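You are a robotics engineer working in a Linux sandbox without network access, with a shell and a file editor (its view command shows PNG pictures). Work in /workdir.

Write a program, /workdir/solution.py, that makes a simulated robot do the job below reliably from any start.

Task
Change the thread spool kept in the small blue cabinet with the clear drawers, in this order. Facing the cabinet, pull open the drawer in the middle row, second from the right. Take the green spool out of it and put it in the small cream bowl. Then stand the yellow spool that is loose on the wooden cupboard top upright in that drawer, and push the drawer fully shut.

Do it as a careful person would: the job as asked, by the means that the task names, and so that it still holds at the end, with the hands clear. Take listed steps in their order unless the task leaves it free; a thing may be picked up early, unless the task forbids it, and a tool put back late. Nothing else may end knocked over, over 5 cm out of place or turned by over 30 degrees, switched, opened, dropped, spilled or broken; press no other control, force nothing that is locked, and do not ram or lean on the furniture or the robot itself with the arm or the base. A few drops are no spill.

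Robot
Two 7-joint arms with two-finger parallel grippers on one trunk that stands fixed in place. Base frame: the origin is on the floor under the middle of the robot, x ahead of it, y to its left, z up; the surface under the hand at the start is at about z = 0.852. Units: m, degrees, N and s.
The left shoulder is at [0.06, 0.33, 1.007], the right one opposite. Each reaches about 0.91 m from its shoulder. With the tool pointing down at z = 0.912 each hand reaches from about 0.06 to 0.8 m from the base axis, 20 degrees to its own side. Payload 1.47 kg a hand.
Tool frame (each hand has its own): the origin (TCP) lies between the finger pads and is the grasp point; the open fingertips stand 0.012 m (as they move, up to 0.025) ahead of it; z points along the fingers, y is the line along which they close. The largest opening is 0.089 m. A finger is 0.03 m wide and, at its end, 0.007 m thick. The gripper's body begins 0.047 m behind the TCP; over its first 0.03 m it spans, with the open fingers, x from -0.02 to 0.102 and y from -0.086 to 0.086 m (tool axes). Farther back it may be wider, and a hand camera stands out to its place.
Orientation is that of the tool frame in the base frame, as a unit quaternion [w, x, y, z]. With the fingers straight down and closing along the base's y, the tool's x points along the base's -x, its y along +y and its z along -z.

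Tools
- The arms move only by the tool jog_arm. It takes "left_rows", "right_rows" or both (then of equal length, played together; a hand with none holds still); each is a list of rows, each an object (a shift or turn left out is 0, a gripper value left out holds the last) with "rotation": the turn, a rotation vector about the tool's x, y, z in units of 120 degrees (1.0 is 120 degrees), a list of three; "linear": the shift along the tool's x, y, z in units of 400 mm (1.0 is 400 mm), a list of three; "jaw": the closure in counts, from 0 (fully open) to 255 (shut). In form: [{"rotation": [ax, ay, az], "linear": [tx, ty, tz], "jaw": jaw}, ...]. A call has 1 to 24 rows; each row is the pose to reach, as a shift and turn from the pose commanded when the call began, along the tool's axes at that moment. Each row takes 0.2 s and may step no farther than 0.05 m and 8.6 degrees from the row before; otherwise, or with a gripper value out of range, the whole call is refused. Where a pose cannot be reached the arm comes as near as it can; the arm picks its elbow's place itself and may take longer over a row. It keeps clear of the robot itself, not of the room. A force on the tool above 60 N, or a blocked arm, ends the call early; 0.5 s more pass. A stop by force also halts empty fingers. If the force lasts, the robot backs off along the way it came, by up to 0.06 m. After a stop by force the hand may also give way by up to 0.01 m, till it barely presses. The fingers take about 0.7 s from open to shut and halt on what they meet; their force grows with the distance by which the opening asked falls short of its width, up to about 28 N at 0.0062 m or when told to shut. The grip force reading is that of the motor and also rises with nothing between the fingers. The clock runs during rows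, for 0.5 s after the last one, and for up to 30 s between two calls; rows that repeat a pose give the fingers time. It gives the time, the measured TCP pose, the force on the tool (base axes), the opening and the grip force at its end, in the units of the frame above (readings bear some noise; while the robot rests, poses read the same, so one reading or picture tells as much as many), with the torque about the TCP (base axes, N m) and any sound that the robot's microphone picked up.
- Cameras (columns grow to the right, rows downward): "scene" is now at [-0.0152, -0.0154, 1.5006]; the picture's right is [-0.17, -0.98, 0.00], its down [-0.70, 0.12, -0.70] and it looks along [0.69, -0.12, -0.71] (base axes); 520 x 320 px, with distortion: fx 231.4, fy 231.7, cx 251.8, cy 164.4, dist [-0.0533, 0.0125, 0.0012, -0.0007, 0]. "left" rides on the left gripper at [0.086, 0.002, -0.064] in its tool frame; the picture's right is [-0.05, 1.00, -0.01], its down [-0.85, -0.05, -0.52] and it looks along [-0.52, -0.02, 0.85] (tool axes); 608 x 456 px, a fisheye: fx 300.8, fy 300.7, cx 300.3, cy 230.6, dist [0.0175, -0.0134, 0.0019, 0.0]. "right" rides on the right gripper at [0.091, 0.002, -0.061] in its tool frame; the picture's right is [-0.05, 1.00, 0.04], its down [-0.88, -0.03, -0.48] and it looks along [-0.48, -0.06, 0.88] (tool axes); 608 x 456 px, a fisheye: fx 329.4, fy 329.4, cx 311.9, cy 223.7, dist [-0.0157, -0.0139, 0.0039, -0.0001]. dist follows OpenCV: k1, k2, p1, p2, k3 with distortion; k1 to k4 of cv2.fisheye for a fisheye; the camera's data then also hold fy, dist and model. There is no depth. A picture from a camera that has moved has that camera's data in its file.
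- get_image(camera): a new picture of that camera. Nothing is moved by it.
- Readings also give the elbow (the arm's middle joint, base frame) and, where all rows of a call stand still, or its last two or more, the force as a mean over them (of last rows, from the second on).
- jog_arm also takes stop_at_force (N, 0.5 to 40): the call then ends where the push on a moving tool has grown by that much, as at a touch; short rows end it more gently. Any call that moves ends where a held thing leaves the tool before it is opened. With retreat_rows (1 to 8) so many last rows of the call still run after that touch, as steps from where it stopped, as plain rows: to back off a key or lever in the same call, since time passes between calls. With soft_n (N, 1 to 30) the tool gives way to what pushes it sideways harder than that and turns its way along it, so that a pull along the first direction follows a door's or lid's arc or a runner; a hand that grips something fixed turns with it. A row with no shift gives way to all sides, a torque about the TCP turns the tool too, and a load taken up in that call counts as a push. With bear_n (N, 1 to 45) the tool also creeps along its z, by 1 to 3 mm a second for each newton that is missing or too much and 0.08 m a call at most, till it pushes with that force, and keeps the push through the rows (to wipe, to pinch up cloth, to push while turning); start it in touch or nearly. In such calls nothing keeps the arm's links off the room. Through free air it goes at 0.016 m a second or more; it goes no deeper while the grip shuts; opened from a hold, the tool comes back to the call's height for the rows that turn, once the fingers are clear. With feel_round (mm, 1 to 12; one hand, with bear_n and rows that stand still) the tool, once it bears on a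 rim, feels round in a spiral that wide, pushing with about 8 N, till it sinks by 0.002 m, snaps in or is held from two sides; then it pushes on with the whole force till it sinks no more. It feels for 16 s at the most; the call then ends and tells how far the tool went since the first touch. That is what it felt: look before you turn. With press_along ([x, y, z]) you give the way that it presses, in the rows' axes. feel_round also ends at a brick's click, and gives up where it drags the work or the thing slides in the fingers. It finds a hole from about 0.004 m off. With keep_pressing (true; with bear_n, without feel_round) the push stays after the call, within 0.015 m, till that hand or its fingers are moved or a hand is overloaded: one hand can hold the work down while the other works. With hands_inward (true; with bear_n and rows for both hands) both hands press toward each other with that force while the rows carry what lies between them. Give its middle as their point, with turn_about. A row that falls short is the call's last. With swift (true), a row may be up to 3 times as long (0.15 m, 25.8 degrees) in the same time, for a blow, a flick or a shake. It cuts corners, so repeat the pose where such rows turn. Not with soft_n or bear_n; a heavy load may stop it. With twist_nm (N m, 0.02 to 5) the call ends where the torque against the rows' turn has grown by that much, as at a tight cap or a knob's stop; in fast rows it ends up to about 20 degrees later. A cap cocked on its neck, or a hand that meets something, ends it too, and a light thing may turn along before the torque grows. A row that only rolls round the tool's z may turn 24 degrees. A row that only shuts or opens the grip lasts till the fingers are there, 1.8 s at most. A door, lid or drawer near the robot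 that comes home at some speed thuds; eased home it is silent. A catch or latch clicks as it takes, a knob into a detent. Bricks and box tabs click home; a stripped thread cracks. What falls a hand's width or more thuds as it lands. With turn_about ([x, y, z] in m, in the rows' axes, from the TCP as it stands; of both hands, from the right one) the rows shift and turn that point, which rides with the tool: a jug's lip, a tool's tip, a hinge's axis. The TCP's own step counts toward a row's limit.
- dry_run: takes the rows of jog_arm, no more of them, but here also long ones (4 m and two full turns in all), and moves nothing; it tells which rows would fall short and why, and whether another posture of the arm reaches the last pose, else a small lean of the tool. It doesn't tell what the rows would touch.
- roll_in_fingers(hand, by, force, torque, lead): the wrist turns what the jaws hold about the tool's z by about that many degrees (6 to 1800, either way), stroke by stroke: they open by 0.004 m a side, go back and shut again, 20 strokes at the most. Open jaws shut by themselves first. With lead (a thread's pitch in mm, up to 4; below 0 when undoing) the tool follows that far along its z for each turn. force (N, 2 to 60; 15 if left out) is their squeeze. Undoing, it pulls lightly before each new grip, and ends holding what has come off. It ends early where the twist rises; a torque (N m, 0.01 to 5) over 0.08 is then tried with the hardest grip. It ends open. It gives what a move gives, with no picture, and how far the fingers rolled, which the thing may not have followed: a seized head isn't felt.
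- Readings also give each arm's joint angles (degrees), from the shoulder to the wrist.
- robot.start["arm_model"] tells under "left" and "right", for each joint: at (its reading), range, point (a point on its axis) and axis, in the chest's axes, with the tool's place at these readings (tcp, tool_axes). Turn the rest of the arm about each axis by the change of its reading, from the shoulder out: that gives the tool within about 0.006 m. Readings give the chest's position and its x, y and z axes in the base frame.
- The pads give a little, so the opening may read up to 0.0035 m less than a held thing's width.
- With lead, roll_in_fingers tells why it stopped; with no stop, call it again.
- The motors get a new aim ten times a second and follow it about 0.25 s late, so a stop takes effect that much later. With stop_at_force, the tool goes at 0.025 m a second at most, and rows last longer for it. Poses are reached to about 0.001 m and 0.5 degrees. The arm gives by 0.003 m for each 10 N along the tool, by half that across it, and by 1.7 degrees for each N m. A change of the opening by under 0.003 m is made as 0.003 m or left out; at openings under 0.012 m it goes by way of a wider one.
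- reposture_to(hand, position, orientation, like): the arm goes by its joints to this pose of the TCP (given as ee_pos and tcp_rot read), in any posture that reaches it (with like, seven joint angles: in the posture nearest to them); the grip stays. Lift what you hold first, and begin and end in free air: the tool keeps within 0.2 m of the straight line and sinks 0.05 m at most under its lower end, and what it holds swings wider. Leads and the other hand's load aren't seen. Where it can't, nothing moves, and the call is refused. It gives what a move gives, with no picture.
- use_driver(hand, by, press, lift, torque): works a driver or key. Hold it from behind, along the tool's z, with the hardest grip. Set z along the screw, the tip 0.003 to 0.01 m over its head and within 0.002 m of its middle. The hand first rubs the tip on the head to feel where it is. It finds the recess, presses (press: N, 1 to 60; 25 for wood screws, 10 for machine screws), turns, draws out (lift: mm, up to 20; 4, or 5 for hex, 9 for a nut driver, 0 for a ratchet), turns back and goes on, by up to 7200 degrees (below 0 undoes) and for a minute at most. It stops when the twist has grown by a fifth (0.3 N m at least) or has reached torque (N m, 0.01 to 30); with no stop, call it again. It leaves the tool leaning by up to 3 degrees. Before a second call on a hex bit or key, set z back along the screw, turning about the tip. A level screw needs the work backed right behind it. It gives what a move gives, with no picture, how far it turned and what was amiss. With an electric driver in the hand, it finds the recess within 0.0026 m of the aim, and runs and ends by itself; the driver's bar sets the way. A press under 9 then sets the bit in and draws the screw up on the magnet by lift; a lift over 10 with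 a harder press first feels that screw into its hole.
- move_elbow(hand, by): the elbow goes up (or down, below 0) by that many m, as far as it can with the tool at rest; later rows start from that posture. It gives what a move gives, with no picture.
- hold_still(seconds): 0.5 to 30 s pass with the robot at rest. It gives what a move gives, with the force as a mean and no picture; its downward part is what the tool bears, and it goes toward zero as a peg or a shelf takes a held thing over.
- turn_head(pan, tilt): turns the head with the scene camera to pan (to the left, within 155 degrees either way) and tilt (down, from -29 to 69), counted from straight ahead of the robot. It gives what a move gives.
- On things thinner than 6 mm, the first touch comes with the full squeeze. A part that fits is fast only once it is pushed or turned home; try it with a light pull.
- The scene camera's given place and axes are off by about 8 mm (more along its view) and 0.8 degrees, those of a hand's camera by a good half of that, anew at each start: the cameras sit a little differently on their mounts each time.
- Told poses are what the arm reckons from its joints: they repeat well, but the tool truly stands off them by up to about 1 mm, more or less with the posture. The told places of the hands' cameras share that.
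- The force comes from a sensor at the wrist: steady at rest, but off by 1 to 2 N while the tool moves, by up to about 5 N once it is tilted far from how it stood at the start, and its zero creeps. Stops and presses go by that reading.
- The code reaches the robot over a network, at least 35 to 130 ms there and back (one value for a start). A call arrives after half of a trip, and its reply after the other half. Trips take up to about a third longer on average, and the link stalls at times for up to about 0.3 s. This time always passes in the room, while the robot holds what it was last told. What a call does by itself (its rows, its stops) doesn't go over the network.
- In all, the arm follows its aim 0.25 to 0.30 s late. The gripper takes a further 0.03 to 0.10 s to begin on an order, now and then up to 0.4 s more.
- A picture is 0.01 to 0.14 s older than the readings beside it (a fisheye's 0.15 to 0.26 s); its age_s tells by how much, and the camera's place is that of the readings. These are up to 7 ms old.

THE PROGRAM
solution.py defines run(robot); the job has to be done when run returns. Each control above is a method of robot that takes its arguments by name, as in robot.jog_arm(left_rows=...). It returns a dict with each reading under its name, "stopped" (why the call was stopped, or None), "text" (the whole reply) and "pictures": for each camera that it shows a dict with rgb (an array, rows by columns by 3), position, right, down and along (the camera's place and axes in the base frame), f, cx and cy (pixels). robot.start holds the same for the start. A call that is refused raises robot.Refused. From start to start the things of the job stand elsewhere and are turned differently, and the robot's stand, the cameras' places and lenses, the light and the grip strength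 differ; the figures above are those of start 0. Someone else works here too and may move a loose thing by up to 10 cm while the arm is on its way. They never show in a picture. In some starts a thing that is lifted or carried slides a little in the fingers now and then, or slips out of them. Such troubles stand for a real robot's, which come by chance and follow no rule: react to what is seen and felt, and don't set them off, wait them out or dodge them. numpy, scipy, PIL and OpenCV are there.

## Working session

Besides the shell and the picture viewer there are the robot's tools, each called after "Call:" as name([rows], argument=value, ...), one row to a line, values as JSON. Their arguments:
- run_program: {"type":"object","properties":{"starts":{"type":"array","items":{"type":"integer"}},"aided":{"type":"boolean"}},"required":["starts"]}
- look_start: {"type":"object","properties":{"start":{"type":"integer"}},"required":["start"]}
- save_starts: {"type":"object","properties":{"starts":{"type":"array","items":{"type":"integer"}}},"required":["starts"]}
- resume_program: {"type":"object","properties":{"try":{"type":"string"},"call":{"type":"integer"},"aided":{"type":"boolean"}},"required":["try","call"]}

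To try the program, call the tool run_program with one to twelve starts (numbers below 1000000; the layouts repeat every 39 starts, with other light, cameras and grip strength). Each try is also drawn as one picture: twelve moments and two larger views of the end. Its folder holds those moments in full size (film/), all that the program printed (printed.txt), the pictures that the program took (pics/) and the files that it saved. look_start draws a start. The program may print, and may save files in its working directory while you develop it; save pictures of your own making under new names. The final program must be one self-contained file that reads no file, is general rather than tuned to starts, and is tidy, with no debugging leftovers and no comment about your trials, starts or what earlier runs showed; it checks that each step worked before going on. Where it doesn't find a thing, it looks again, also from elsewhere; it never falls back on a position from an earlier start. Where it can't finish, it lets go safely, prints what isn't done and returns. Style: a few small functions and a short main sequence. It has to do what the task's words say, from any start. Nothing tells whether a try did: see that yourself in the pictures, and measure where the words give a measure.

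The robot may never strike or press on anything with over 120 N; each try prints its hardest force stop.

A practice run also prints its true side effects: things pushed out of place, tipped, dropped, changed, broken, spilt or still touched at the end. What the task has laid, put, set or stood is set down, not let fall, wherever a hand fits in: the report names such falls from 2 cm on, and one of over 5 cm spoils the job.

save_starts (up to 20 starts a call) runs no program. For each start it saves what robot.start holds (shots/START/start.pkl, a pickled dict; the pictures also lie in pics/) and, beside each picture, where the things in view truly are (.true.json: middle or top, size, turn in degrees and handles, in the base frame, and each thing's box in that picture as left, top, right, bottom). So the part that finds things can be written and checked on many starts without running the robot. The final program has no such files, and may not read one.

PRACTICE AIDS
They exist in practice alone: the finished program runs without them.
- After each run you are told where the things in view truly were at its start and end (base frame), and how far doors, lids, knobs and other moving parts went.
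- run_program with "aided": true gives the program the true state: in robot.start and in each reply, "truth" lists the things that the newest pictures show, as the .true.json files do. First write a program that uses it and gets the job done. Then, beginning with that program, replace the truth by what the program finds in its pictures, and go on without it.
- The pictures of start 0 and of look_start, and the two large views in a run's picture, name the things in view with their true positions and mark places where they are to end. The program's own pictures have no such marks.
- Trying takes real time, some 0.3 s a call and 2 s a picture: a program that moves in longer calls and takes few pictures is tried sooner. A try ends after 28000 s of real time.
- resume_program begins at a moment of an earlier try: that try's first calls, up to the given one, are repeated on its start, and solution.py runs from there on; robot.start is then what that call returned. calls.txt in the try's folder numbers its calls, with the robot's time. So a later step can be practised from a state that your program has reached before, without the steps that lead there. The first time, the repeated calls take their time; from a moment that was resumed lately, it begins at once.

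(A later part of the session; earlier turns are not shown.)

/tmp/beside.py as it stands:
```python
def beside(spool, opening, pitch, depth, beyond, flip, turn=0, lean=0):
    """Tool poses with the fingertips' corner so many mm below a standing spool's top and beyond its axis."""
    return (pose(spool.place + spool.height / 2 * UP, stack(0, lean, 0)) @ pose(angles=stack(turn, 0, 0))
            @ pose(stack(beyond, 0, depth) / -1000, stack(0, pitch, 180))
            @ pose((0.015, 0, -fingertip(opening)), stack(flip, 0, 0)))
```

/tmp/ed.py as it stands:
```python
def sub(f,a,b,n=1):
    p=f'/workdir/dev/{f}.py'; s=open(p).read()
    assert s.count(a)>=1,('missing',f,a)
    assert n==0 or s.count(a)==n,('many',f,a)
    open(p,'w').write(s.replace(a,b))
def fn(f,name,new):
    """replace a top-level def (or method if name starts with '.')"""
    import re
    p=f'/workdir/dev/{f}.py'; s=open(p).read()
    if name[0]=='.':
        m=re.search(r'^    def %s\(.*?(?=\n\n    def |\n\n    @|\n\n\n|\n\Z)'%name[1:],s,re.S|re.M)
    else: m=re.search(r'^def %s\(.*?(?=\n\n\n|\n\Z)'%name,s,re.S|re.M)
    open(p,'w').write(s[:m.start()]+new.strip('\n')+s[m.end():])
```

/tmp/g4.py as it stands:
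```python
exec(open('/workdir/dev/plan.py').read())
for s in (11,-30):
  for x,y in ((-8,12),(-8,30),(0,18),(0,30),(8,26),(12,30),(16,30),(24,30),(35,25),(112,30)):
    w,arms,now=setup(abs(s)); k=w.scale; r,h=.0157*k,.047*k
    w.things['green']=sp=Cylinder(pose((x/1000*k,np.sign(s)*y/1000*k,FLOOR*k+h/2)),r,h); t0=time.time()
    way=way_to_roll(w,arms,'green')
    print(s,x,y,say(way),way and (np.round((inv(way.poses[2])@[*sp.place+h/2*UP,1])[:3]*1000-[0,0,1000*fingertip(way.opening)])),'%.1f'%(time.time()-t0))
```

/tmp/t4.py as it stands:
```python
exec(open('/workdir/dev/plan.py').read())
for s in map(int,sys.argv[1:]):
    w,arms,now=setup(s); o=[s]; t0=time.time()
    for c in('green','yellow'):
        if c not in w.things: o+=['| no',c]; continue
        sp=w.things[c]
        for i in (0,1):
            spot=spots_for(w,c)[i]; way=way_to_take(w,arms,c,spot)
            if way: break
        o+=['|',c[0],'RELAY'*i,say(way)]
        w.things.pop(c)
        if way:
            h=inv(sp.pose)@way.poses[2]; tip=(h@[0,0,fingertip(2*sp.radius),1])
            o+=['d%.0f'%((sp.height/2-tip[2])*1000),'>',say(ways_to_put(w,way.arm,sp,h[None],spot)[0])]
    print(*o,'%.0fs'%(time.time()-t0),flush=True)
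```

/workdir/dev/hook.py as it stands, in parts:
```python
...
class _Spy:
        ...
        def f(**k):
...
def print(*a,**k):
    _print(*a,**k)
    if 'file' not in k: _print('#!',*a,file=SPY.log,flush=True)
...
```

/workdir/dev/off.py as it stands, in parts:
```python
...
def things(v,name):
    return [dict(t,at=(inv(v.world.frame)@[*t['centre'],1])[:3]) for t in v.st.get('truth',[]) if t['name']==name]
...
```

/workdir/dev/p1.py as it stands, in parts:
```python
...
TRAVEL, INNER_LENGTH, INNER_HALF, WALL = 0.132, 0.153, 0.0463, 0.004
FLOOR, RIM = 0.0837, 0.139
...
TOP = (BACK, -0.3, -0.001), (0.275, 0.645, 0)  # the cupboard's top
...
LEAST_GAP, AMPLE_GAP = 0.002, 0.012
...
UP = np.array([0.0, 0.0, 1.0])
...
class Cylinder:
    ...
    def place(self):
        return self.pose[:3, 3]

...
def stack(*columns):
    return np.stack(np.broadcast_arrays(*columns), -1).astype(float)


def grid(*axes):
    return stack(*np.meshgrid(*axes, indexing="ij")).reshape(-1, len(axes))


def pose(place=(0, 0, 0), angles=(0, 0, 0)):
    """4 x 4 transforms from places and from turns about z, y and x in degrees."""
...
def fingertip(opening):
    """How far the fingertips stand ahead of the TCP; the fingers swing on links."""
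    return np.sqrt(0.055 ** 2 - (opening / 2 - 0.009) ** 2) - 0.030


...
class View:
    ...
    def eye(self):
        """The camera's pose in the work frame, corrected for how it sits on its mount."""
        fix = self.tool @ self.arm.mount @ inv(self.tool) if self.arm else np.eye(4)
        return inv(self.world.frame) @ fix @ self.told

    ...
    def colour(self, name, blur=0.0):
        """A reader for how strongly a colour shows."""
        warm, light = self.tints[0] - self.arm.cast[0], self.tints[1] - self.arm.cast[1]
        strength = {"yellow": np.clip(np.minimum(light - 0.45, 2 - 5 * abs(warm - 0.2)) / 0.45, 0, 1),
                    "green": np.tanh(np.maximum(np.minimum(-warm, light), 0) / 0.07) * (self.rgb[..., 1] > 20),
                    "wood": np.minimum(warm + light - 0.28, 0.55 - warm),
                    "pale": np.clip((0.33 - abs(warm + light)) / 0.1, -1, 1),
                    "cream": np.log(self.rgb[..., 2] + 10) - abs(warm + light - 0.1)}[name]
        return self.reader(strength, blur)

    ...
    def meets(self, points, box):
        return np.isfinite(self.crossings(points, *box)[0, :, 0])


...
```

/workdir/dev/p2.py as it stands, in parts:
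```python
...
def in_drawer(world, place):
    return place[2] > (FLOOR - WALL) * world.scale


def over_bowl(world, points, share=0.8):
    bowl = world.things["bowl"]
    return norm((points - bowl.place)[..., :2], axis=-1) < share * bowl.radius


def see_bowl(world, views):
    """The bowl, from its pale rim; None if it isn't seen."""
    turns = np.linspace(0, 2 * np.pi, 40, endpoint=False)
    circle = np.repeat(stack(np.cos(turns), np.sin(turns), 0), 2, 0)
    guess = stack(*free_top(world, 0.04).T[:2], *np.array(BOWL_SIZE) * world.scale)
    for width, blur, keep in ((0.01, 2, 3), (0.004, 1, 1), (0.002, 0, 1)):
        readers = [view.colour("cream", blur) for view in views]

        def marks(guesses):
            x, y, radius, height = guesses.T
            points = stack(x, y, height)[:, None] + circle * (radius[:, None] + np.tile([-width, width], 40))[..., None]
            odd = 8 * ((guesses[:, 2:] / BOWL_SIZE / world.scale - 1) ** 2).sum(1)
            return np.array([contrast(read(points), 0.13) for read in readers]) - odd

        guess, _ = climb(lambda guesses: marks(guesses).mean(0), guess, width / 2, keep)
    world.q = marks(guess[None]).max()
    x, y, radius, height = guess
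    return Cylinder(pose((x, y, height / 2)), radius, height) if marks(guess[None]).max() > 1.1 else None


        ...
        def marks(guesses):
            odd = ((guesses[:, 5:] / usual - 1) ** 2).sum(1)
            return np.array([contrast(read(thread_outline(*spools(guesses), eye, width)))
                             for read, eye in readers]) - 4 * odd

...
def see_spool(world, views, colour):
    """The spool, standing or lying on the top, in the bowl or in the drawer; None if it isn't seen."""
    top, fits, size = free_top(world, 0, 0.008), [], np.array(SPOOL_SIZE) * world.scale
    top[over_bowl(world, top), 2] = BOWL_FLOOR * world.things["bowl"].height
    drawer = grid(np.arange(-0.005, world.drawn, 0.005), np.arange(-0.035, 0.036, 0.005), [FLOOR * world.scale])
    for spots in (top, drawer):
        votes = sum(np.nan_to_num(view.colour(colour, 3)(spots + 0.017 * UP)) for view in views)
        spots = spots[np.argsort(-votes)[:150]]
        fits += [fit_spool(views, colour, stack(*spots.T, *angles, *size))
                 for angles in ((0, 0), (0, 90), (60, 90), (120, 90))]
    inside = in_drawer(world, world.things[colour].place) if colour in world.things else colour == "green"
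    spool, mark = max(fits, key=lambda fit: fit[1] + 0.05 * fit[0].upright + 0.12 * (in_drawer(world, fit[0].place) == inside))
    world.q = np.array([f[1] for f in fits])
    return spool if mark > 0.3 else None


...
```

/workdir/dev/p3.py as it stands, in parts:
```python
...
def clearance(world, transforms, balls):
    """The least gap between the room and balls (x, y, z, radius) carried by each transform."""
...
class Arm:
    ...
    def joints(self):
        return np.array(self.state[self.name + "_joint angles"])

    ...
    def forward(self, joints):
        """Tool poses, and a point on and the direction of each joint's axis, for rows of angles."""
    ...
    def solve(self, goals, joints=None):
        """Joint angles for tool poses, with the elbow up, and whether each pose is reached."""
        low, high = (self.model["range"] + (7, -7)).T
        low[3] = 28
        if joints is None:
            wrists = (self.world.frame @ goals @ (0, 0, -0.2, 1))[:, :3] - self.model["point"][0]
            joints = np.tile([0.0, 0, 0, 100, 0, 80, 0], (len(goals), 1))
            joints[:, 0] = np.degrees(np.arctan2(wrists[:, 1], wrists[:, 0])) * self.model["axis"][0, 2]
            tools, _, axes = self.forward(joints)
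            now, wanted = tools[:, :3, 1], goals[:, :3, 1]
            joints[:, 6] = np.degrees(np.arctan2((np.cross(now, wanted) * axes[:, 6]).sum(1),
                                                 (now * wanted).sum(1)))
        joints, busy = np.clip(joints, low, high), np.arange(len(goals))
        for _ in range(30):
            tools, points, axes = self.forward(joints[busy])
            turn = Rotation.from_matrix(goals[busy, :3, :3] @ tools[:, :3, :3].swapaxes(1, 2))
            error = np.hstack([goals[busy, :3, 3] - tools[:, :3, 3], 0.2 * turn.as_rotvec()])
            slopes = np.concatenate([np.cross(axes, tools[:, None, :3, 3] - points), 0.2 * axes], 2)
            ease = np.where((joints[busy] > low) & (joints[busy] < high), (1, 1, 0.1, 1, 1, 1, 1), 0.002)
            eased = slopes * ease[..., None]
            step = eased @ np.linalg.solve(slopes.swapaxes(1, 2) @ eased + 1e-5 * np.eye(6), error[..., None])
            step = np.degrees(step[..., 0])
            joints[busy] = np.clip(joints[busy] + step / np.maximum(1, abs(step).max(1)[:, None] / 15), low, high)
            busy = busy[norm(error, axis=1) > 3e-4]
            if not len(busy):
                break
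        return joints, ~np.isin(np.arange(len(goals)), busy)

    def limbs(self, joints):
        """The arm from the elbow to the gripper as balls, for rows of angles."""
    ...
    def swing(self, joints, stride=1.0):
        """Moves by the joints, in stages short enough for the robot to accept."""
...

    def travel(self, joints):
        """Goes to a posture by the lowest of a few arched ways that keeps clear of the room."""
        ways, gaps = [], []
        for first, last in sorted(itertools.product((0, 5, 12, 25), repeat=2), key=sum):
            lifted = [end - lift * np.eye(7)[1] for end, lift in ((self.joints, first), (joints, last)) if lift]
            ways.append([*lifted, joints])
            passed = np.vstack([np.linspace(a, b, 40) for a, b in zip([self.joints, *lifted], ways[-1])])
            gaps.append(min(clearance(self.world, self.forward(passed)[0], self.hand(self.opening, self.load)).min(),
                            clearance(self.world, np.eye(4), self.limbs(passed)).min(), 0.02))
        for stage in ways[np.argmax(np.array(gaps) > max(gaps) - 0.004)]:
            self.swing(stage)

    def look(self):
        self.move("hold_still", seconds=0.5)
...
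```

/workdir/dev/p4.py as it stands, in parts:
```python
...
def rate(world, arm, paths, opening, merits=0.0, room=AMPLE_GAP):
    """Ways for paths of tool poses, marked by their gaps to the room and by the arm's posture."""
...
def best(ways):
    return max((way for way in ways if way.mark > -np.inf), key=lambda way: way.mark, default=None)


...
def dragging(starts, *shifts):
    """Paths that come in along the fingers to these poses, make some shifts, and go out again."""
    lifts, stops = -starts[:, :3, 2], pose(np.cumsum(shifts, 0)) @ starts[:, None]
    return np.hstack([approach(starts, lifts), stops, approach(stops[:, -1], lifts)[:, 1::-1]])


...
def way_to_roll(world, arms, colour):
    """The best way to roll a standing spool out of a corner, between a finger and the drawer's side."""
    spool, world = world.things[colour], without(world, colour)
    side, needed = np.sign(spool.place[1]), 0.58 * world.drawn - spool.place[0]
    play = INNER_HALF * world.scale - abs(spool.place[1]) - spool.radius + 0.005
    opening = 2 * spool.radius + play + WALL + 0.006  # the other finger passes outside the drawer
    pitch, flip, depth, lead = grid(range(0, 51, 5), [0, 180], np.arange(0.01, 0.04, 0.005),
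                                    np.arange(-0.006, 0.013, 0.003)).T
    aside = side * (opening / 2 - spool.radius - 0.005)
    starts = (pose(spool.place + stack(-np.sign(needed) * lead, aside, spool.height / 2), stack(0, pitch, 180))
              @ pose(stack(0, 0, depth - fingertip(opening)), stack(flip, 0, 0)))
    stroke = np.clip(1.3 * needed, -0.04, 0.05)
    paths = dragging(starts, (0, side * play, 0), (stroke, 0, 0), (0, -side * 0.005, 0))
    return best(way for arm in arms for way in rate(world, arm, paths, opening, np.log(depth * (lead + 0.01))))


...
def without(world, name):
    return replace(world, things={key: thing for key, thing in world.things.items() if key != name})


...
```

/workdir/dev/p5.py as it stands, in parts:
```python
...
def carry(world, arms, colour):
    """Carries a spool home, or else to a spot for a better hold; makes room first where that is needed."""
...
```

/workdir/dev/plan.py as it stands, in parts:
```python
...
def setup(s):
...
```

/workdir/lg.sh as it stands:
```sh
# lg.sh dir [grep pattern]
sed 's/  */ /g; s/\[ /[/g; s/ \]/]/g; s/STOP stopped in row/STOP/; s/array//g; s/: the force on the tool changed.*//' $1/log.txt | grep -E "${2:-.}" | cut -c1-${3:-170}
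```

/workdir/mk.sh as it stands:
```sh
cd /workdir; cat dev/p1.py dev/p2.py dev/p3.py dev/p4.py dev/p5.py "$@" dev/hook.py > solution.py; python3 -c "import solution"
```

```bash
cd /workdir && cat dev/plan.py; cat > /tmp/g6.py <<'E'
exec(open('/workdir/dev/plan.py').read())
exec(open('/tmp/beside.py').read())
for s in (11,-30):
  for x,y in ((-8,12),(-8,30),(-4,24),(0,18),(0,30),(8,26),(12,30),(16,30)):
    w,arms,now=setup(abs(s)); k=w.scale; r,h=.0157*k,.047*k
    sp=Cylinder(pose((x/1000*k,np.sign(s)*y/1000*k,FLOOR*k+h/2)),r,h); t0=time.time(); w=without(w,'green')
    side=np.sign(s); out=[]
    for opening in (.04,.046,.052,.06):
        pitch,depth,beyond,flip,turn=grid(range(20,56,5),range(8,24,4),range(2,15,3),[0,180],range(0,31,5)).T
        st=beside(sp,opening,pitch,depth,beyond,flip,-side*turn)
        n=stack(np.sin(np.radians(turn)),side*np.cos(np.radians(turn)),0)
        st=pose(n*(opening/2-r-.003))@st
        paths=dragging(st,(0.03,0,0))
        ways=[q for a in arms for q in rate(w,a,paths,opening,np.log(beyond)-turn/50)]
        i=int(np.argmax([q.mark for q in ways])); q=ways[i]; i%=len(pitch)
        out.append('-' if q.mark==-np.inf else 'p%d d%d b%d t%d g%.1f'%(pitch[i],depth[i],beyond[i],turn[i],q.gap*1000))
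    print(s,x,y,out,'%.1f'%(time.time()-t0))
E
sh mk.sh; python3 /tmp/g6.py
```

```text
exec(open('/workdir/dev/off.py').read())
for _p in '345': exec(compile(open(f'/workdir/dev/p{_p}.py').read(),f'/workdir/dev/p{_p}.py','exec'))
class Stub:
    def __init__(s,n): s.start=pickle.load(open(f'/workdir/shots/{n}/start.pkl','rb'))
def setup(s):
    w,arms=wake(Stub(s)); t=true_world(s); w.frame,w.scale=t.frame,t.scale; k=w.scale; T=truth(s)
    for a in arms: a.state[a.name+'_joint angles']=REST
    now=[t for t in T if t['name']=='middle third trimmings cabinet drawer'][0]['now']; w.drawn=TRAVEL*k
    w.others=[Cylinder(pose((-0.04*k,0.54*k,0)),.04,.235)]
    for t in T:
        if 'centre' not in t: continue
        p=(inv(w.frame)@[*t['centre'],1])[:3]
        if t['name']=='drying timer': w.others.append(Cylinder(pose(p),.04,.08))
        if t['name']=='small bowl': w.things['bowl']=Cylinder(pose(p),t['size'][0]/2,t['size'][2])
        if t['name']=='thread spool':
            if p[2]>.05 and abs(p[1])<.05 and p[2]<.13: w.things['green']=Cylinder(pose(p+[w.drawn-now,0,0]),t['size'][0]/2,t['size'][2])
            elif p[2]<.05 and (p[0]>0 or p[1]>.169*k): w.things['yellow']=Cylinder(pose(p),t['size'][0]/2,t['size'][2])
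    return w,arms,now
def say(way):
    if not way: return 'NONE'
    e=way.poses[2]; a=Rotation.from_matrix(e[:3,:3]).as_euler('ZYX',degrees=True)
    return '%s y%d p%d %s gap%.1f m%.1f'%(way.arm.name[0],round(a[0]),round(a[1]),'up' if norm((way.poses[1]-e)[:2,3])<1e-4 else 'ax',way.gap*1000,way.mark)
def at_snap(d,n):
    """world and arms as the run had them at a snapshot"""
    p=pickle.load(open(glob.glob('%s/snap%02d_*.pkl'%(d,n))[0],'rb')); r=Stub(0); r.start=pickle.load(open(d+'/start.pkl','rb'))
    w,arms=wake(r); q=p['w']; w.frame,w.scale,w.drawn=q['frame'],q['scale'],q['drawn']
    w.things={n:Cylinder(**t) for n,t in q['things'].items()}; w.others=[Cylinder(**t) for t in q['others']]
    for a in arms: a.state.update(p['st']); m=p['arms'][a.name]; a.mount,a.cast=m['mount'],m['cast']
    return w,arms
def closest(w,T,balls,n=3):
    P=moved(T,balls[:,:3]); B,R=solids(w); D=np.array([norm(P-np.clip(P,lo,hi),axis=1)-balls[:,3] for lo,hi in B])
    return [(int(i),round(D[i].min()*1000,1),np.int32(balls[D[i].argmin()]*1000).tolist()) for i in np.argsort(D.min(1))[:n]]
11 -8 12 ['-', '-', '-', '-'] 1.6
11 -8 30 ['-', '-', '-', '-'] 1.7
11 -4 24 ['-', '-', '-', '-'] 1.6
11 0 18 ['-', '-', 'p35 d8 b2 t5 g2.0', 'p40 d8 b5 t10 g2.5'] 1.6
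11 0 30 ['-', 'p30 d12 b2 t10 g3.7', '-', '-'] 1.8
11 8 26 ['-', 'p20 d12 b5 t5 g5.1', 'p25 d8 b8 t5 g2.9', 'p35 d8 b5 t20 g4.0'] 1.9
11 12 30 ['p20 d8 b5 t0 g5.4', 'p25 d8 b8 t5 g5.3', 'p25 d8 b5 t15 g3.7', 'p40 d8 b8 t20 g4.8'] 2.2
11 16 30 ['p20 d8 b8 t0 g5.4', 'p25 d8 b11 t5 g5.0', 'p25 d8 b5 t15 g6.0', 'p40 d8 b8 t20 g7.9'] 2.6
-30 -8 12 ['-', '-', '-', '-'] 1.7
-30 -8 30 ['-', '-', '-', '-'] 1.7
-30 -4 24 ['-', '-', '-', 'p35 d12 b2 t10 g2.5'] 1.7
-30 0 18 ['-', '-', '-', 'p30 d16 b5 t10 g2.8'] 1.7
-30 0 30 ['-', '-', 'p35 d12 b5 t10 g2.2', 'p40 d8 b2 t20 g2.1'] 1.9
-30 8 26 ['-', 'p30 d8 b5 t0 g3.4', 'p25 d8 b5 t5 g6.5', 'p25 d8 b8 t10 g2.5'] 2.1
-30 12 30 ['p20 d8 b8 t0 g2.1', 'p25 d8 b8 t5 g5.4', 'p25 d8 b11 t5 g4.4', 'p35 d8 b8 t20 g4.9'] 2.6
-30 16 30 ['p30 d8 b14 t0 g2.1', 'p25 d8 b8 t0 g8.0', 'p25 d8 b14 t5 g4.8', 'p30 d12 b8 t20 g6.0'] 2.8
```

```bash
cd /workdir && cp dev/p4.py /tmp/p4_plain_roll.py && python3 - <<'E'
import sys; sys.path.insert(0,'/tmp')
from ed import *
fn('p4','way_to_roll','''
def way_to_roll(world, arms, colour):
    """The best way to roll a standing spool out of a corner, between a finger and the drawer's side."""
    spool, world, ways = world.things[colour], without(world, colour), []
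    side, needed = np.sign(spool.place[1]), 0.58 * world.drawn - spool.place[0]
    play = INNER_HALF * world.scale - abs(spool.place[1]) - spool.radius + 0.005
    pitch, flip, depth, lead = grid(range(0, 51, 5), [0, 180], np.arange(0.01, 0.04, 0.005),
                                    np.arange(-0.021, 0.013, 0.003)).T
    merits = np.log(depth * np.maximum(lead + 0.01, (lead + 0.022) / 4))
    shifts = (0, side * play, 0), (np.clip(1.3 * needed, -0.04, 0.05), 0, 0), (0, -side * 0.005, 0)
    for turn, spare in ((0, 0.006), (5, 0.009), (10, 0.013), (15, 0.018)):
        opening = 2 * spool.radius + play + WALL + spare  # the other finger passes outside the drawer
        starts = (pose(spool.place + spool.height / 2 * UP, (-side * turn, 0, 0))
                  @ pose(stack(-np.sign(needed) * lead, side * (opening / 2 - spool.radius - 0.005), 0), stack(0, pitch, 180))
                  @ pose(stack(0, 0, depth - fingertip(opening)), stack(flip, 0, 0)))
        ways += [way for arm in arms for way in rate(world, arm, dragging(starts, *shifts), opening, merits - turn / 20)]
    return best(ways)
''')
E
sh mk.sh; python3 /tmp/g4.py
```

```text
11 -8 12 NONE None 2.3
11 -8 30 NONE None 2.2
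11 0 18 l y-5 p25 ax gap2.5 m-17.9 [-16.  10.  -2.] 2.5
11 0 30 l y-5 p25 ax gap2.5 m-17.9 [-16.   4.  -2.] 2.7
11 8 26 l y0 p20 ax gap4.0 m-16.6 [-14.   5.  -5.] 2.9
11 12 30 l y0 p20 ax gap3.7 m-15.9 [-11.   3. -11.] 3.1
11 16 30 l y0 p20 ax gap4.2 m-15.5 [ -8.   3. -12.] 3.2
11 24 30 l y0 p25 ax gap4.6 m-14.7 [ -3.   3. -14.] 3.2
11 35 25 l y0 p25 ax gap5.0 m-14.2 [  5.   5. -13.] 3.3
11 112 30 l y-10 p5 ax gap4.7 m-14.3 [  3.   6. -35.] 3.6
-30 -8 12 NONE None 2.0
-30 -8 30 NONE None 2.1
-30 0 18 l y5 p25 ax gap2.6 m-17.8 [-16. -10.  -2.] 2.3
-30 0 30 l y5 p25 ax gap2.6 m-17.8 [-16.  -4.  -2.] 2.3
-30 8 26 l y0 p20 ax gap5.6 m-16.2 [-14.  -5.  -5.] 2.7
-30 12 30 l y0 p20 ax gap5.4 m-15.6 [-14.  -3. -15.] 2.9
-30 16 30 l y0 p25 ax gap6.0 m-15.1 [-11.  -3. -15.] 3.2
-30 24 30 l y0 p20 ax gap5.2 m-14.2 [ -3.  -3. -19.] 3.6
-30 35 25 l y0 p20 ax gap6.1 m-13.7 [  8.  -5. -13.] 3.5
-30 112 30 l y15 p5 ax gap8.7 m-13.9 [  3.  -9. -35.] 3.8
```

```bash
cd /workdir && cp /tmp/p4_plain_roll.py dev/p4.py && python3 - <<'E'
import sys; sys.path.insert(0,'/tmp')
from ed import *
sub('p4','np.arange(-0.006, 0.013, 0.003)).T','np.arange(-0.012, 0.013, 0.003)).T')
sub('p4','''    return best(way for arm in arms for way in rate(world, arm, paths, opening, np.log(depth * (lead + 0.01))))''','''    merits = np.log(depth * (lead + 0.015) ** 2)
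    return best(way for arm in arms for way in rate(world, arm, paths, opening, merits))''')
E
sh mk.sh; python3 /tmp/g4.py; cat /tmp/cov.py
```

```text
11 -8 12 NONE None 0.4
11 -8 30 NONE None 0.4
11 0 18 NONE None 0.4
11 0 30 NONE None 0.4
11 8 26 NONE None 0.5
11 12 30 l y0 p20 ax gap2.4 m-21.0 [-8.  3. -7.] 0.6
11 16 30 l y0 p20 ax gap2.9 m-20.0 [-6.  3. -8.] 0.6
11 24 30 l y0 p25 ax gap4.6 m-18.6 [ -3.   3. -14.] 0.7
11 35 25 l y0 p25 ax gap5.0 m-17.8 [  5.   5. -13.] 0.6
11 112 30 l y0 p10 ax gap3.0 m-18.7 [  6.   3. -36.] 0.6
-30 -8 12 NONE None 0.4
-30 -8 30 NONE None 0.4
-30 0 18 NONE None 0.4
-30 0 30 NONE None 0.5
-30 8 26 l y0 p20 ax gap2.6 m-22.2 [-11.  -5.  -6.] 0.5
-30 12 30 l y0 p20 ax gap3.5 m-20.6 [-8. -3. -7.] 0.6
-30 16 30 l y0 p20 ax gap4.3 m-19.5 [-6. -3. -8.] 0.6
-30 24 30 l y0 p20 ax gap5.2 m-18.1 [ -3.  -3. -19.] 0.7
-30 35 25 l y0 p20 ax gap6.1 m-17.2 [  8.  -5. -13.] 0.8
-30 112 30 l y0 p0 up gap5.6 m-18.0 [  6.  -3. -35.] 0.7
import os; os.environ['OMP_NUM_THREADS']=os.environ['OPENBLAS_NUM_THREADS']='1'
exec(open('/workdir/dev/plan.py').read())
from multiprocessing import Pool
def one(a):
    s,x,y=a; w,arms,now=setup(s); k=w.scale; r,h=.0157*k,.047*k
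    w.things['green']=sp=Cylinder(pose((x/1000*k,y/1000*k,FLOOR*k+h/2)),r,h)
    for c in (0,1):
        way=way_to_take(w,arms,'green',spots_for(w,'green')[c])
        if way: return 'TR'[c]+'%d'%min(9,way.gap*1000)
    for n,f in (('D','way_to_draw'),('O','way_to_roll'),('N','way_to_nudge')):
        way=f in globals() and globals()[f](w,arms,'green')
        if way: return n+'%d'%min(9,way.gap*1000)
    return '--'
X=[-9,0,8,16,24,32,45,70,95,104,112]; Y=[0,8,14,18,22,26,30]
for s in map(int,sys.argv[1:]):
    with Pool() as p: R=np.reshape(p.map(one,[(abs(s),x,y*np.sign(s)) for y in Y for x in X],1),(len(Y),-1))
    print(s,X)
    for y,r in zip(Y,R): print('%2d'%y,*r)
```

```bash
cd /workdir && python3 - <<'E'
import sys; sys.path.insert(0,'/tmp')
from ed import *
sub('p2','    world.q = marks(guess[None]).max()\n','')
sub('p2','    world.q = np.array([f[1] for f in fits])\n','')
E
cat dev/p[1-5].py | awk 'length>110{print FILENAME":"NR": "length": "$0}'
```

```text
-:200: 111:                     "green": np.tanh(np.maximum(np.minimum(-warm, light), 0) / 0.07) * (self.rgb[..., 1] > 20),
-:361: 120:             points = stack(x, y, height)[:, None] + circle * (radius[:, None] + np.tile([-width, width], 40))[..., None]
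-:410: 112:     drawer = grid(np.arange(-0.005, world.drawn, 0.005), np.arange(-0.035, 0.036, 0.005), [FLOOR * world.scale])
-:417: 127:     spool, mark = max(fits, key=lambda fit: fit[1] + 0.05 * fit[0].upright + 0.12 * (in_drawer(world, fit[0].place) == inside))
-:430: 115:     watched = np.array([np.isfinite(read(points)) & view.meets(points, TOP) for view, read in zip(views, readers)])
-:494: 118:         least = np.minimum(least, beyond(np.hypot(x - float(cx), y - float(cy)), inner, outer) + beyond(z, 0, height))
-:580: 114:             joints[busy] = np.clip(joints[busy] + step / np.maximum(1, abs(step).max(1)[:, None] / 15), low, high)
-:594: 123:         parts += [(wrist + share * forearm + out * outward, 0.05) for share, out in ((0, 0.085), (0.2, 0.07), (0.4, 0.04))]
-:649: 112:             lifted = [end - lift * np.eye(7)[1] for end, lift in ((self.joints, first), (joints, last)) if lift]
-:652: 117:             gaps.append(min(clearance(self.world, self.forward(passed)[0], self.hand(self.opening, self.load)).min(),
-:683: 112:             apart = norm(limbs[:, :, None, :3] - resting[:, :3], axis=-1) - limbs[:, :, None, 3] - resting[:, 3]
-:690: 119:     marks = np.where(gaps > LEAST_GAP, np.log(np.maximum(gaps, LEAST_GAP)) + merits - strain - effort - tried, -np.inf)
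-:783: 111:     starts = (pose(spool.place + stack(-np.sign(needed) * lead, aside, spool.height / 2), stack(0, pitch, 180))
-:852: 113:         room = np.minimum(clearance(world, tools, arm.hand(arm.opening, arm.load)) - 0.01, tools[:, 2, 3] - 0.13)
-:906: 113:     world.things, world.others = {}, [Cylinder(pose((0, 0.3, 0)), 0.6, 0.22)]  # all of the top, till it is known
-:1077: 111:     home = (inside and spool.upright) if colour == "yellow" else (not inside and over_bowl(world, spool.place))
```

```bash
cd /workdir && python3 - <<'E'
import sys; sys.path.insert(0,'/tmp')
from ed import *
sub('p1','''        strength = {"yellow"''','''        lit = self.rgb[..., 1] > 20
        strength = {"yellow"''')
sub('p1','/ 0.07) * (self.rgb[..., 1] > 20),','/ 0.07) * lit,')
sub('p2','''            points = stack(x, y, height)[:, None] + circle * (radius[:, None] + np.tile([-width, width], 40))[..., None]
''','''            radii = radius[:, None] + np.tile([-width, width], len(turns))
            points = stack(x, y, height)[:, None] + circle * radii[..., None]
''')
sub('p2','''    drawer = grid(np.arange(-0.005, world.drawn, 0.005), np.arange(-0.035, 0.036, 0.005), [FLOOR * world.scale])
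''','''    drawer = grid(np.arange(-0.005, world.drawn, 0.005), np.arange(-7, 8) * 0.005, [FLOOR * world.scale])
''')
sub('p2','''    spool, mark = max(fits, key=lambda fit: fit[1] + 0.05 * fit[0].upright + 0.12 * (in_drawer(world, fit[0].place) == inside))
''','''    spool, mark = fits[np.argmax([mark + 0.05 * spool.upright + 0.12 * (in_drawer(world, spool.place) == inside)
                                  for spool, mark in fits])]
'''.replace('''    spool, mark = fits[np.argmax([mark + 0.05 * spool.upright + 0.12 * (in_drawer(world, spool.place) == inside)
                                  for spool, mark in fits])]
''','''    likely = [mark + 0.05 * spool.upright + 0.12 * (in_drawer(world, spool.place) == inside)
              for spool, mark in fits]
    spool, mark = fits[np.argmax(likely)]
'''))
sub('p2','''    watched = np.array([np.isfinite(read(points)) & view.meets(points, TOP) for view, read in zip(views, readers)])
''','''    watched = np.isfinite([read(points) for read in readers]) & [view.meets(points, TOP) for view in views]
''')
sub('p3','''        least = np.minimum(least, beyond(np.hypot(x - float(cx), y - float(cy)), inner, outer) + beyond(z, 0, height))
''','''        off = np.hypot(x - float(cx), y - float(cy))
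        least = np.minimum(least, beyond(off, inner, outer) + beyond(z, 0, height))
''')
sub('p3','''            step = np.degrees(step[..., 0])
            joints[busy] = np.clip(joints[busy] + step / np.maximum(1, abs(step).max(1)[:, None] / 15), low, high)
''','''            step = np.degrees(step[..., 0])
            step /= np.maximum(1, abs(step).max(1)[:, None] / 15)
            joints[busy] = np.clip(joints[busy] + step, low, high)
''')
sub('p3','''0.05) for share, out in ((0, 0.085), (0.2, 0.07), (0.4, 0.04))]''','''0.05)
                  for share, out in ((0, 0.085), (0.2, 0.07), (0.4, 0.04))]''')
fn('p3','.travel','''
    def travel(self, joints):
        """Goes to a posture by the lowest of a few arched ways that keeps clear of the room."""
        ways, gaps, hand = [], [], self.hand(self.opening, self.load)
        for lifts in sorted(itertools.product((0, 5, 12, 25), repeat=2), key=sum):
            lifted = [end - lift * np.eye(7)[1] for end, lift in zip((self.joints, joints), lifts) if lift]
            ways.append([*lifted, joints])
            passed = np.vstack([np.linspace(a, b, 40) for a, b in zip([self.joints, *lifted], ways[-1])])
            gaps.append(min(clearance(self.world, self.forward(passed)[0], hand).min(),
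                            clearance(self.world, np.eye(4), self.limbs(passed)).min(), 0.02))
        for stage in ways[np.argmax(np.array(gaps) > max(gaps) - 0.004)]:
            self.swing(stage)
''')
sub('p4','''            apart = norm(limbs[:, :, None, :3] - resting[:, :3], axis=-1) - limbs[:, :, None, 3] - resting[:, 3]
''','''            apart = norm(limbs[..., None, :3] - resting[:, :3], axis=-1) - limbs[..., 3:] - resting[:, 3]
''')
sub('p4','''    marks = np.where(gaps > LEAST_GAP, np.log(np.maximum(gaps, LEAST_GAP)) + merits - strain - effort - tried, -np.inf)
''','''    marks = np.log(np.maximum(gaps, LEAST_GAP)) + merits - strain - effort - tried
    marks[gaps <= LEAST_GAP] = -np.inf
''')
sub('p4','''    aside = side * (opening / 2 - spool.radius - 0.005)
    starts = (pose(spool.place + stack(-np.sign(needed) * lead, aside, spool.height / 2), stack(0, pitch, 180))
''','''    offsets = stack(-np.sign(needed) * lead, side * (opening / 2 - spool.radius - 0.005), spool.height / 2)
    starts = (pose(spool.place + offsets, stack(0, pitch, 180))
''')
sub('p4','''    world.things, world.others = {}, [Cylinder(pose((0, 0.3, 0)), 0.6, 0.22)]  # all of the top, till it is known
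''','''    world.things = {}
    world.others = [Cylinder(pose((0, 0.3, 0)), 0.6, 0.22)]  # all of the top, till it is known
''')
sub('p5','''    home = (inside and spool.upright) if colour == "yellow" else (not inside and over_bowl(world, spool.place))
    return home or carry(world, arms, colour)
''','''    home = {"green": not inside and over_bowl(world, spool.place), "yellow": inside and spool.upright}
    return home[colour] or carry(world, arms, colour)
''')
E
cat dev/p[1-5].py | awk 'length>110{print NR": "length": "$0}'; sh mk.sh
for d in runs/01[3-8]* runs/02[458]*; do x=$(grep -h -E "^#! Try|leaves|left the|slip" $d/log.txt | sed 's/.*STOP/STOP/; s/#! Trying again: //' | cut -c1-90 | tr '\n' '|'); [ -n "$x" ] && echo "$d $x"; done; sh lg.sh runs/028_start64 ' (13|10) ' 130 | head -20
```

```text
860: 113:         room = np.minimum(clearance(world, tools, arm.hand(arm.opening, arm.load)) - 0.01, tools[:, 2, 3] - 0.13)
runs/013_start1 the fingers did not get round the green spool|no arm has room to get there|no arm has room to get there|no arm has room to get there|no arm has room to get there|no arm has room to get there|no arm has room to get there|no arm has room to get there|no arm has room to get there|
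runs/013_start3 the drawer did not go all the way|STOP stopped in row 3 (left hand): the held thing left the tool; the comman |the drawer did not go all the way|the drawer did not go all the way|the drawer did not go all the way|the drawer did not go all the way|the drawer did not go all the way|the drawer did not go all the way|the drawer did not go all the way|the drawer did not go all the way|the drawer did not go all the way|
runs/013_start8 the green spool did not come along|
runs/014_start10 the bowl is no longer where it was|
runs/014_start5 the fingers did not get round the green spool|the fingers did not get round the green spool|the fingers did not get round the green spool|the fingers did not get round the green spool|the fingers did not get round the green spool|the fingers did not get round the green spool|the fingers did not get round the green spool|
runs/014_start6 the yellow spool is no longer where it was|
runs/014_start7 stopped (left hand): the arm was blocked; the commanded pose is now the measured one|
runs/015_start17 the yellow spool did not come along|
runs/015_start26 STOP stopped in row 3 (left hand): the held thing left the tool; the comman |STOP stopped in row 1 (left hand): the held thing left the tool; the comman |
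runs/015_start29 STOP stopped (right hand): the held thing left the tool; the commanded pose ['thud, thud']|stopped (right hand): the held thing left the tool; the commanded pose is now the measured|no hand has room to take the yellow spool|no hand has room to take the yellow spool|no hand has room to take the yellow spool|no hand has room to take the yellow spool|no hand has room to take the yellow spool|no hand has room to take the yellow spool|no hand has room to take the yellow spool|no hand has room to take the yellow spool|no hand has room to take the yellow spool|
runs/017_start11 no arm has room to get there|no arm has room to get there|no arm has room to get there|no arm has room to get there|no arm has room to get there|no arm has room to get there|no arm has room to get there|no arm has room to get there|no arm has room to get there|no arm has room to get there|
runs/017_start12 no arm has room to get there|no arm has room to get there|no arm has room to get there|no arm has room to get there|no arm has room to get there|no arm has room to get there|no arm has room to get there|no arm has room to get there|no arm has room to get there|no arm has room to get there|
runs/017_start15 the yellow spool is no longer where it was|
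runs/017_start18 no arm has room to get there|no arm has room to get there|no arm has room to get there|no arm has room to get there|no arm has room to get there|no arm has room to get there|no arm has room to get there|no arm has room to get there|no arm has room to get there|no arm has room to get there|
runs/017_start19 STOP stopped in row 4 (left hand): the held thing left the tool; the comman |the yellow spool did not come along|STOP stopped in row 1 (right hand): the held thing left the tool; the comma |the yellow spool did not come along|STOP stopped in row 6 (right hand): the held thing left the tool; the comma |the yellow spool did not come along|
runs/017_start20 the yellow spool is no longer where it was|
runs/018_start37 STOP stopped in row 5 (left hand): the held thing left the tool; the comman |the green spool did not come along|STOP stopped in row 3 (left hand): the held thing left the tool; the comman |STOP stopped in row 6 (left hand): the held thing left the tool; the comman |the green spool did not come along|
runs/025_start61 the bowl is no longer where it was|
runs/025_start64 the yellow spool is no longer where it was|it found no way there; nothing moved|it found no way there; nothing moved|it found no way there; nothing moved|it found no way there; nothing moved|it found no way there; nothing moved|it found no way there; nothing moved|it found no way there; nothing moved|it found no way there; nothing moved|it found no way there; nothing moved|
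runs/025_start73 the yellow spool is no longer where it was|
runs/025_start74 the fingers did not get round the green spool|the fingers did not get round the green spool|the fingers did not get round the green spool|the fingers did not get round the green spool|the fingers did not get round the green spool|
35 SNAP 10 left
41 55.5 jog l 10 [63.1 -0.5 169.6] [0 35] F [0.2 0.2 0.] op 76.0 q[22 9 0 108 -25 31 -138] 
44 65.0 jog l 13 [149.8 -1. 119.3] [0 35] F [0.7 -6.7 0.7] op 63.3 q[26 0 -1 128 -38 25 -122] 
45 68.2 jog l 10 [162.6 -1. 119.] [0 35] F [0.2 -4. 1.] op 63.3 q[26 -2 -1 130 -39 25 -120] STOP 13 (left hand)
56 SNAP 13 left
62 95.7 jog l 10 [58.2 -9.1 193.2] [0 20] F [0.1 0.1 -0.1] op 41.3 q[17 16 3 89 -10 55 -153] 
68 105.5 jog l [87.7 -9.7 232.6] [0 20] F [-0. -0.2 -0.5] op 27.6 q[21 10 0 90 -9 60 -152] load [1.7 -0.5 -0.1] tilt 1 
70 112.4 jog l 10 [188.5 216.9 122.4] [-16 20] F [-0.1 -0.1 -0.4] op 27.6 q[42 21 2 93 -14 48 -141] load [1.2 -0.4 0.1] tilt 1 
98 167.3 jog r 10 [-49.6 236.6 103.] [30 20] F [0.3 0.2 0.1] op 46.4 q[16 46 -1 58 8 56 159] 
107 184.4 jog r 10 [80.8 0.8 191.5] [51 20] F [0.5 -0. 0.] op 27.2 q[35 42 1 49 4 68 162] load [-0.8 -0.5 0.] tilt 0 
111 191.4 jog r 3 [79.5 0.4 127.9] [51 20] F [0.2 0.3 0.8] op 27.2 q[35 41 1 62 5 57 161] load [-0.5 -1.1 0.6] tilt 0 STOP 13 (rig
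124 215.3 jog l 10 [196.8 -0.9 169.] [0 35] F [0. 0. 0.1] op 75.2 q[29 -12 -1 132 -32 33 -126] 
126 224.2 jog l 13 [34.5 0.6 120.] [0 35] F [0. 0.1 0.1] op 75.2 q[21 17 -1 106 -28 26 -135] 
127 227.6 jog l 10 [19.9 0.4 119.6] [0 35] F [1.1 0.2 0.1] op 75.2 q[20 20 -1 102 -27 27 -137] STOP 14 (left hand)
128 229.4 jog l [56.5 -0.7 168.2] [0 35] F [-0.3 0. -0.6] op 75.2 q[21 10 0 107 -26 31 -137] 
```

```bash
cd /workdir && python3 - <<'E'
import sys; sys.path.insert(0,'/tmp')
from ed import *
sub('p4','''        room = np.minimum(clearance(world, tools, arm.hand(arm.opening, arm.load)) - 0.01, tools[:, 2, 3] - 0.13)
''','''        gaps = clearance(world, tools, arm.hand(arm.opening, arm.load))
        room = np.minimum(gaps - 0.01, tools[:, 2, 3] - 0.13)
''')
E
sh mk.sh; python3 /tmp/t4.py 3 2>&1 | tail -5; cp -r dev /tmp/dev_bak3
```

```text
3 | g  l y0 p40 up gap6.1 m-14.3 d9 > l y15 p40 up gap12.0 m-4.2 | y  r y0 p40 ax gap12.0 m-14.1 d9 > r y0 p40 up gap12.0 m-4.2 4s
```

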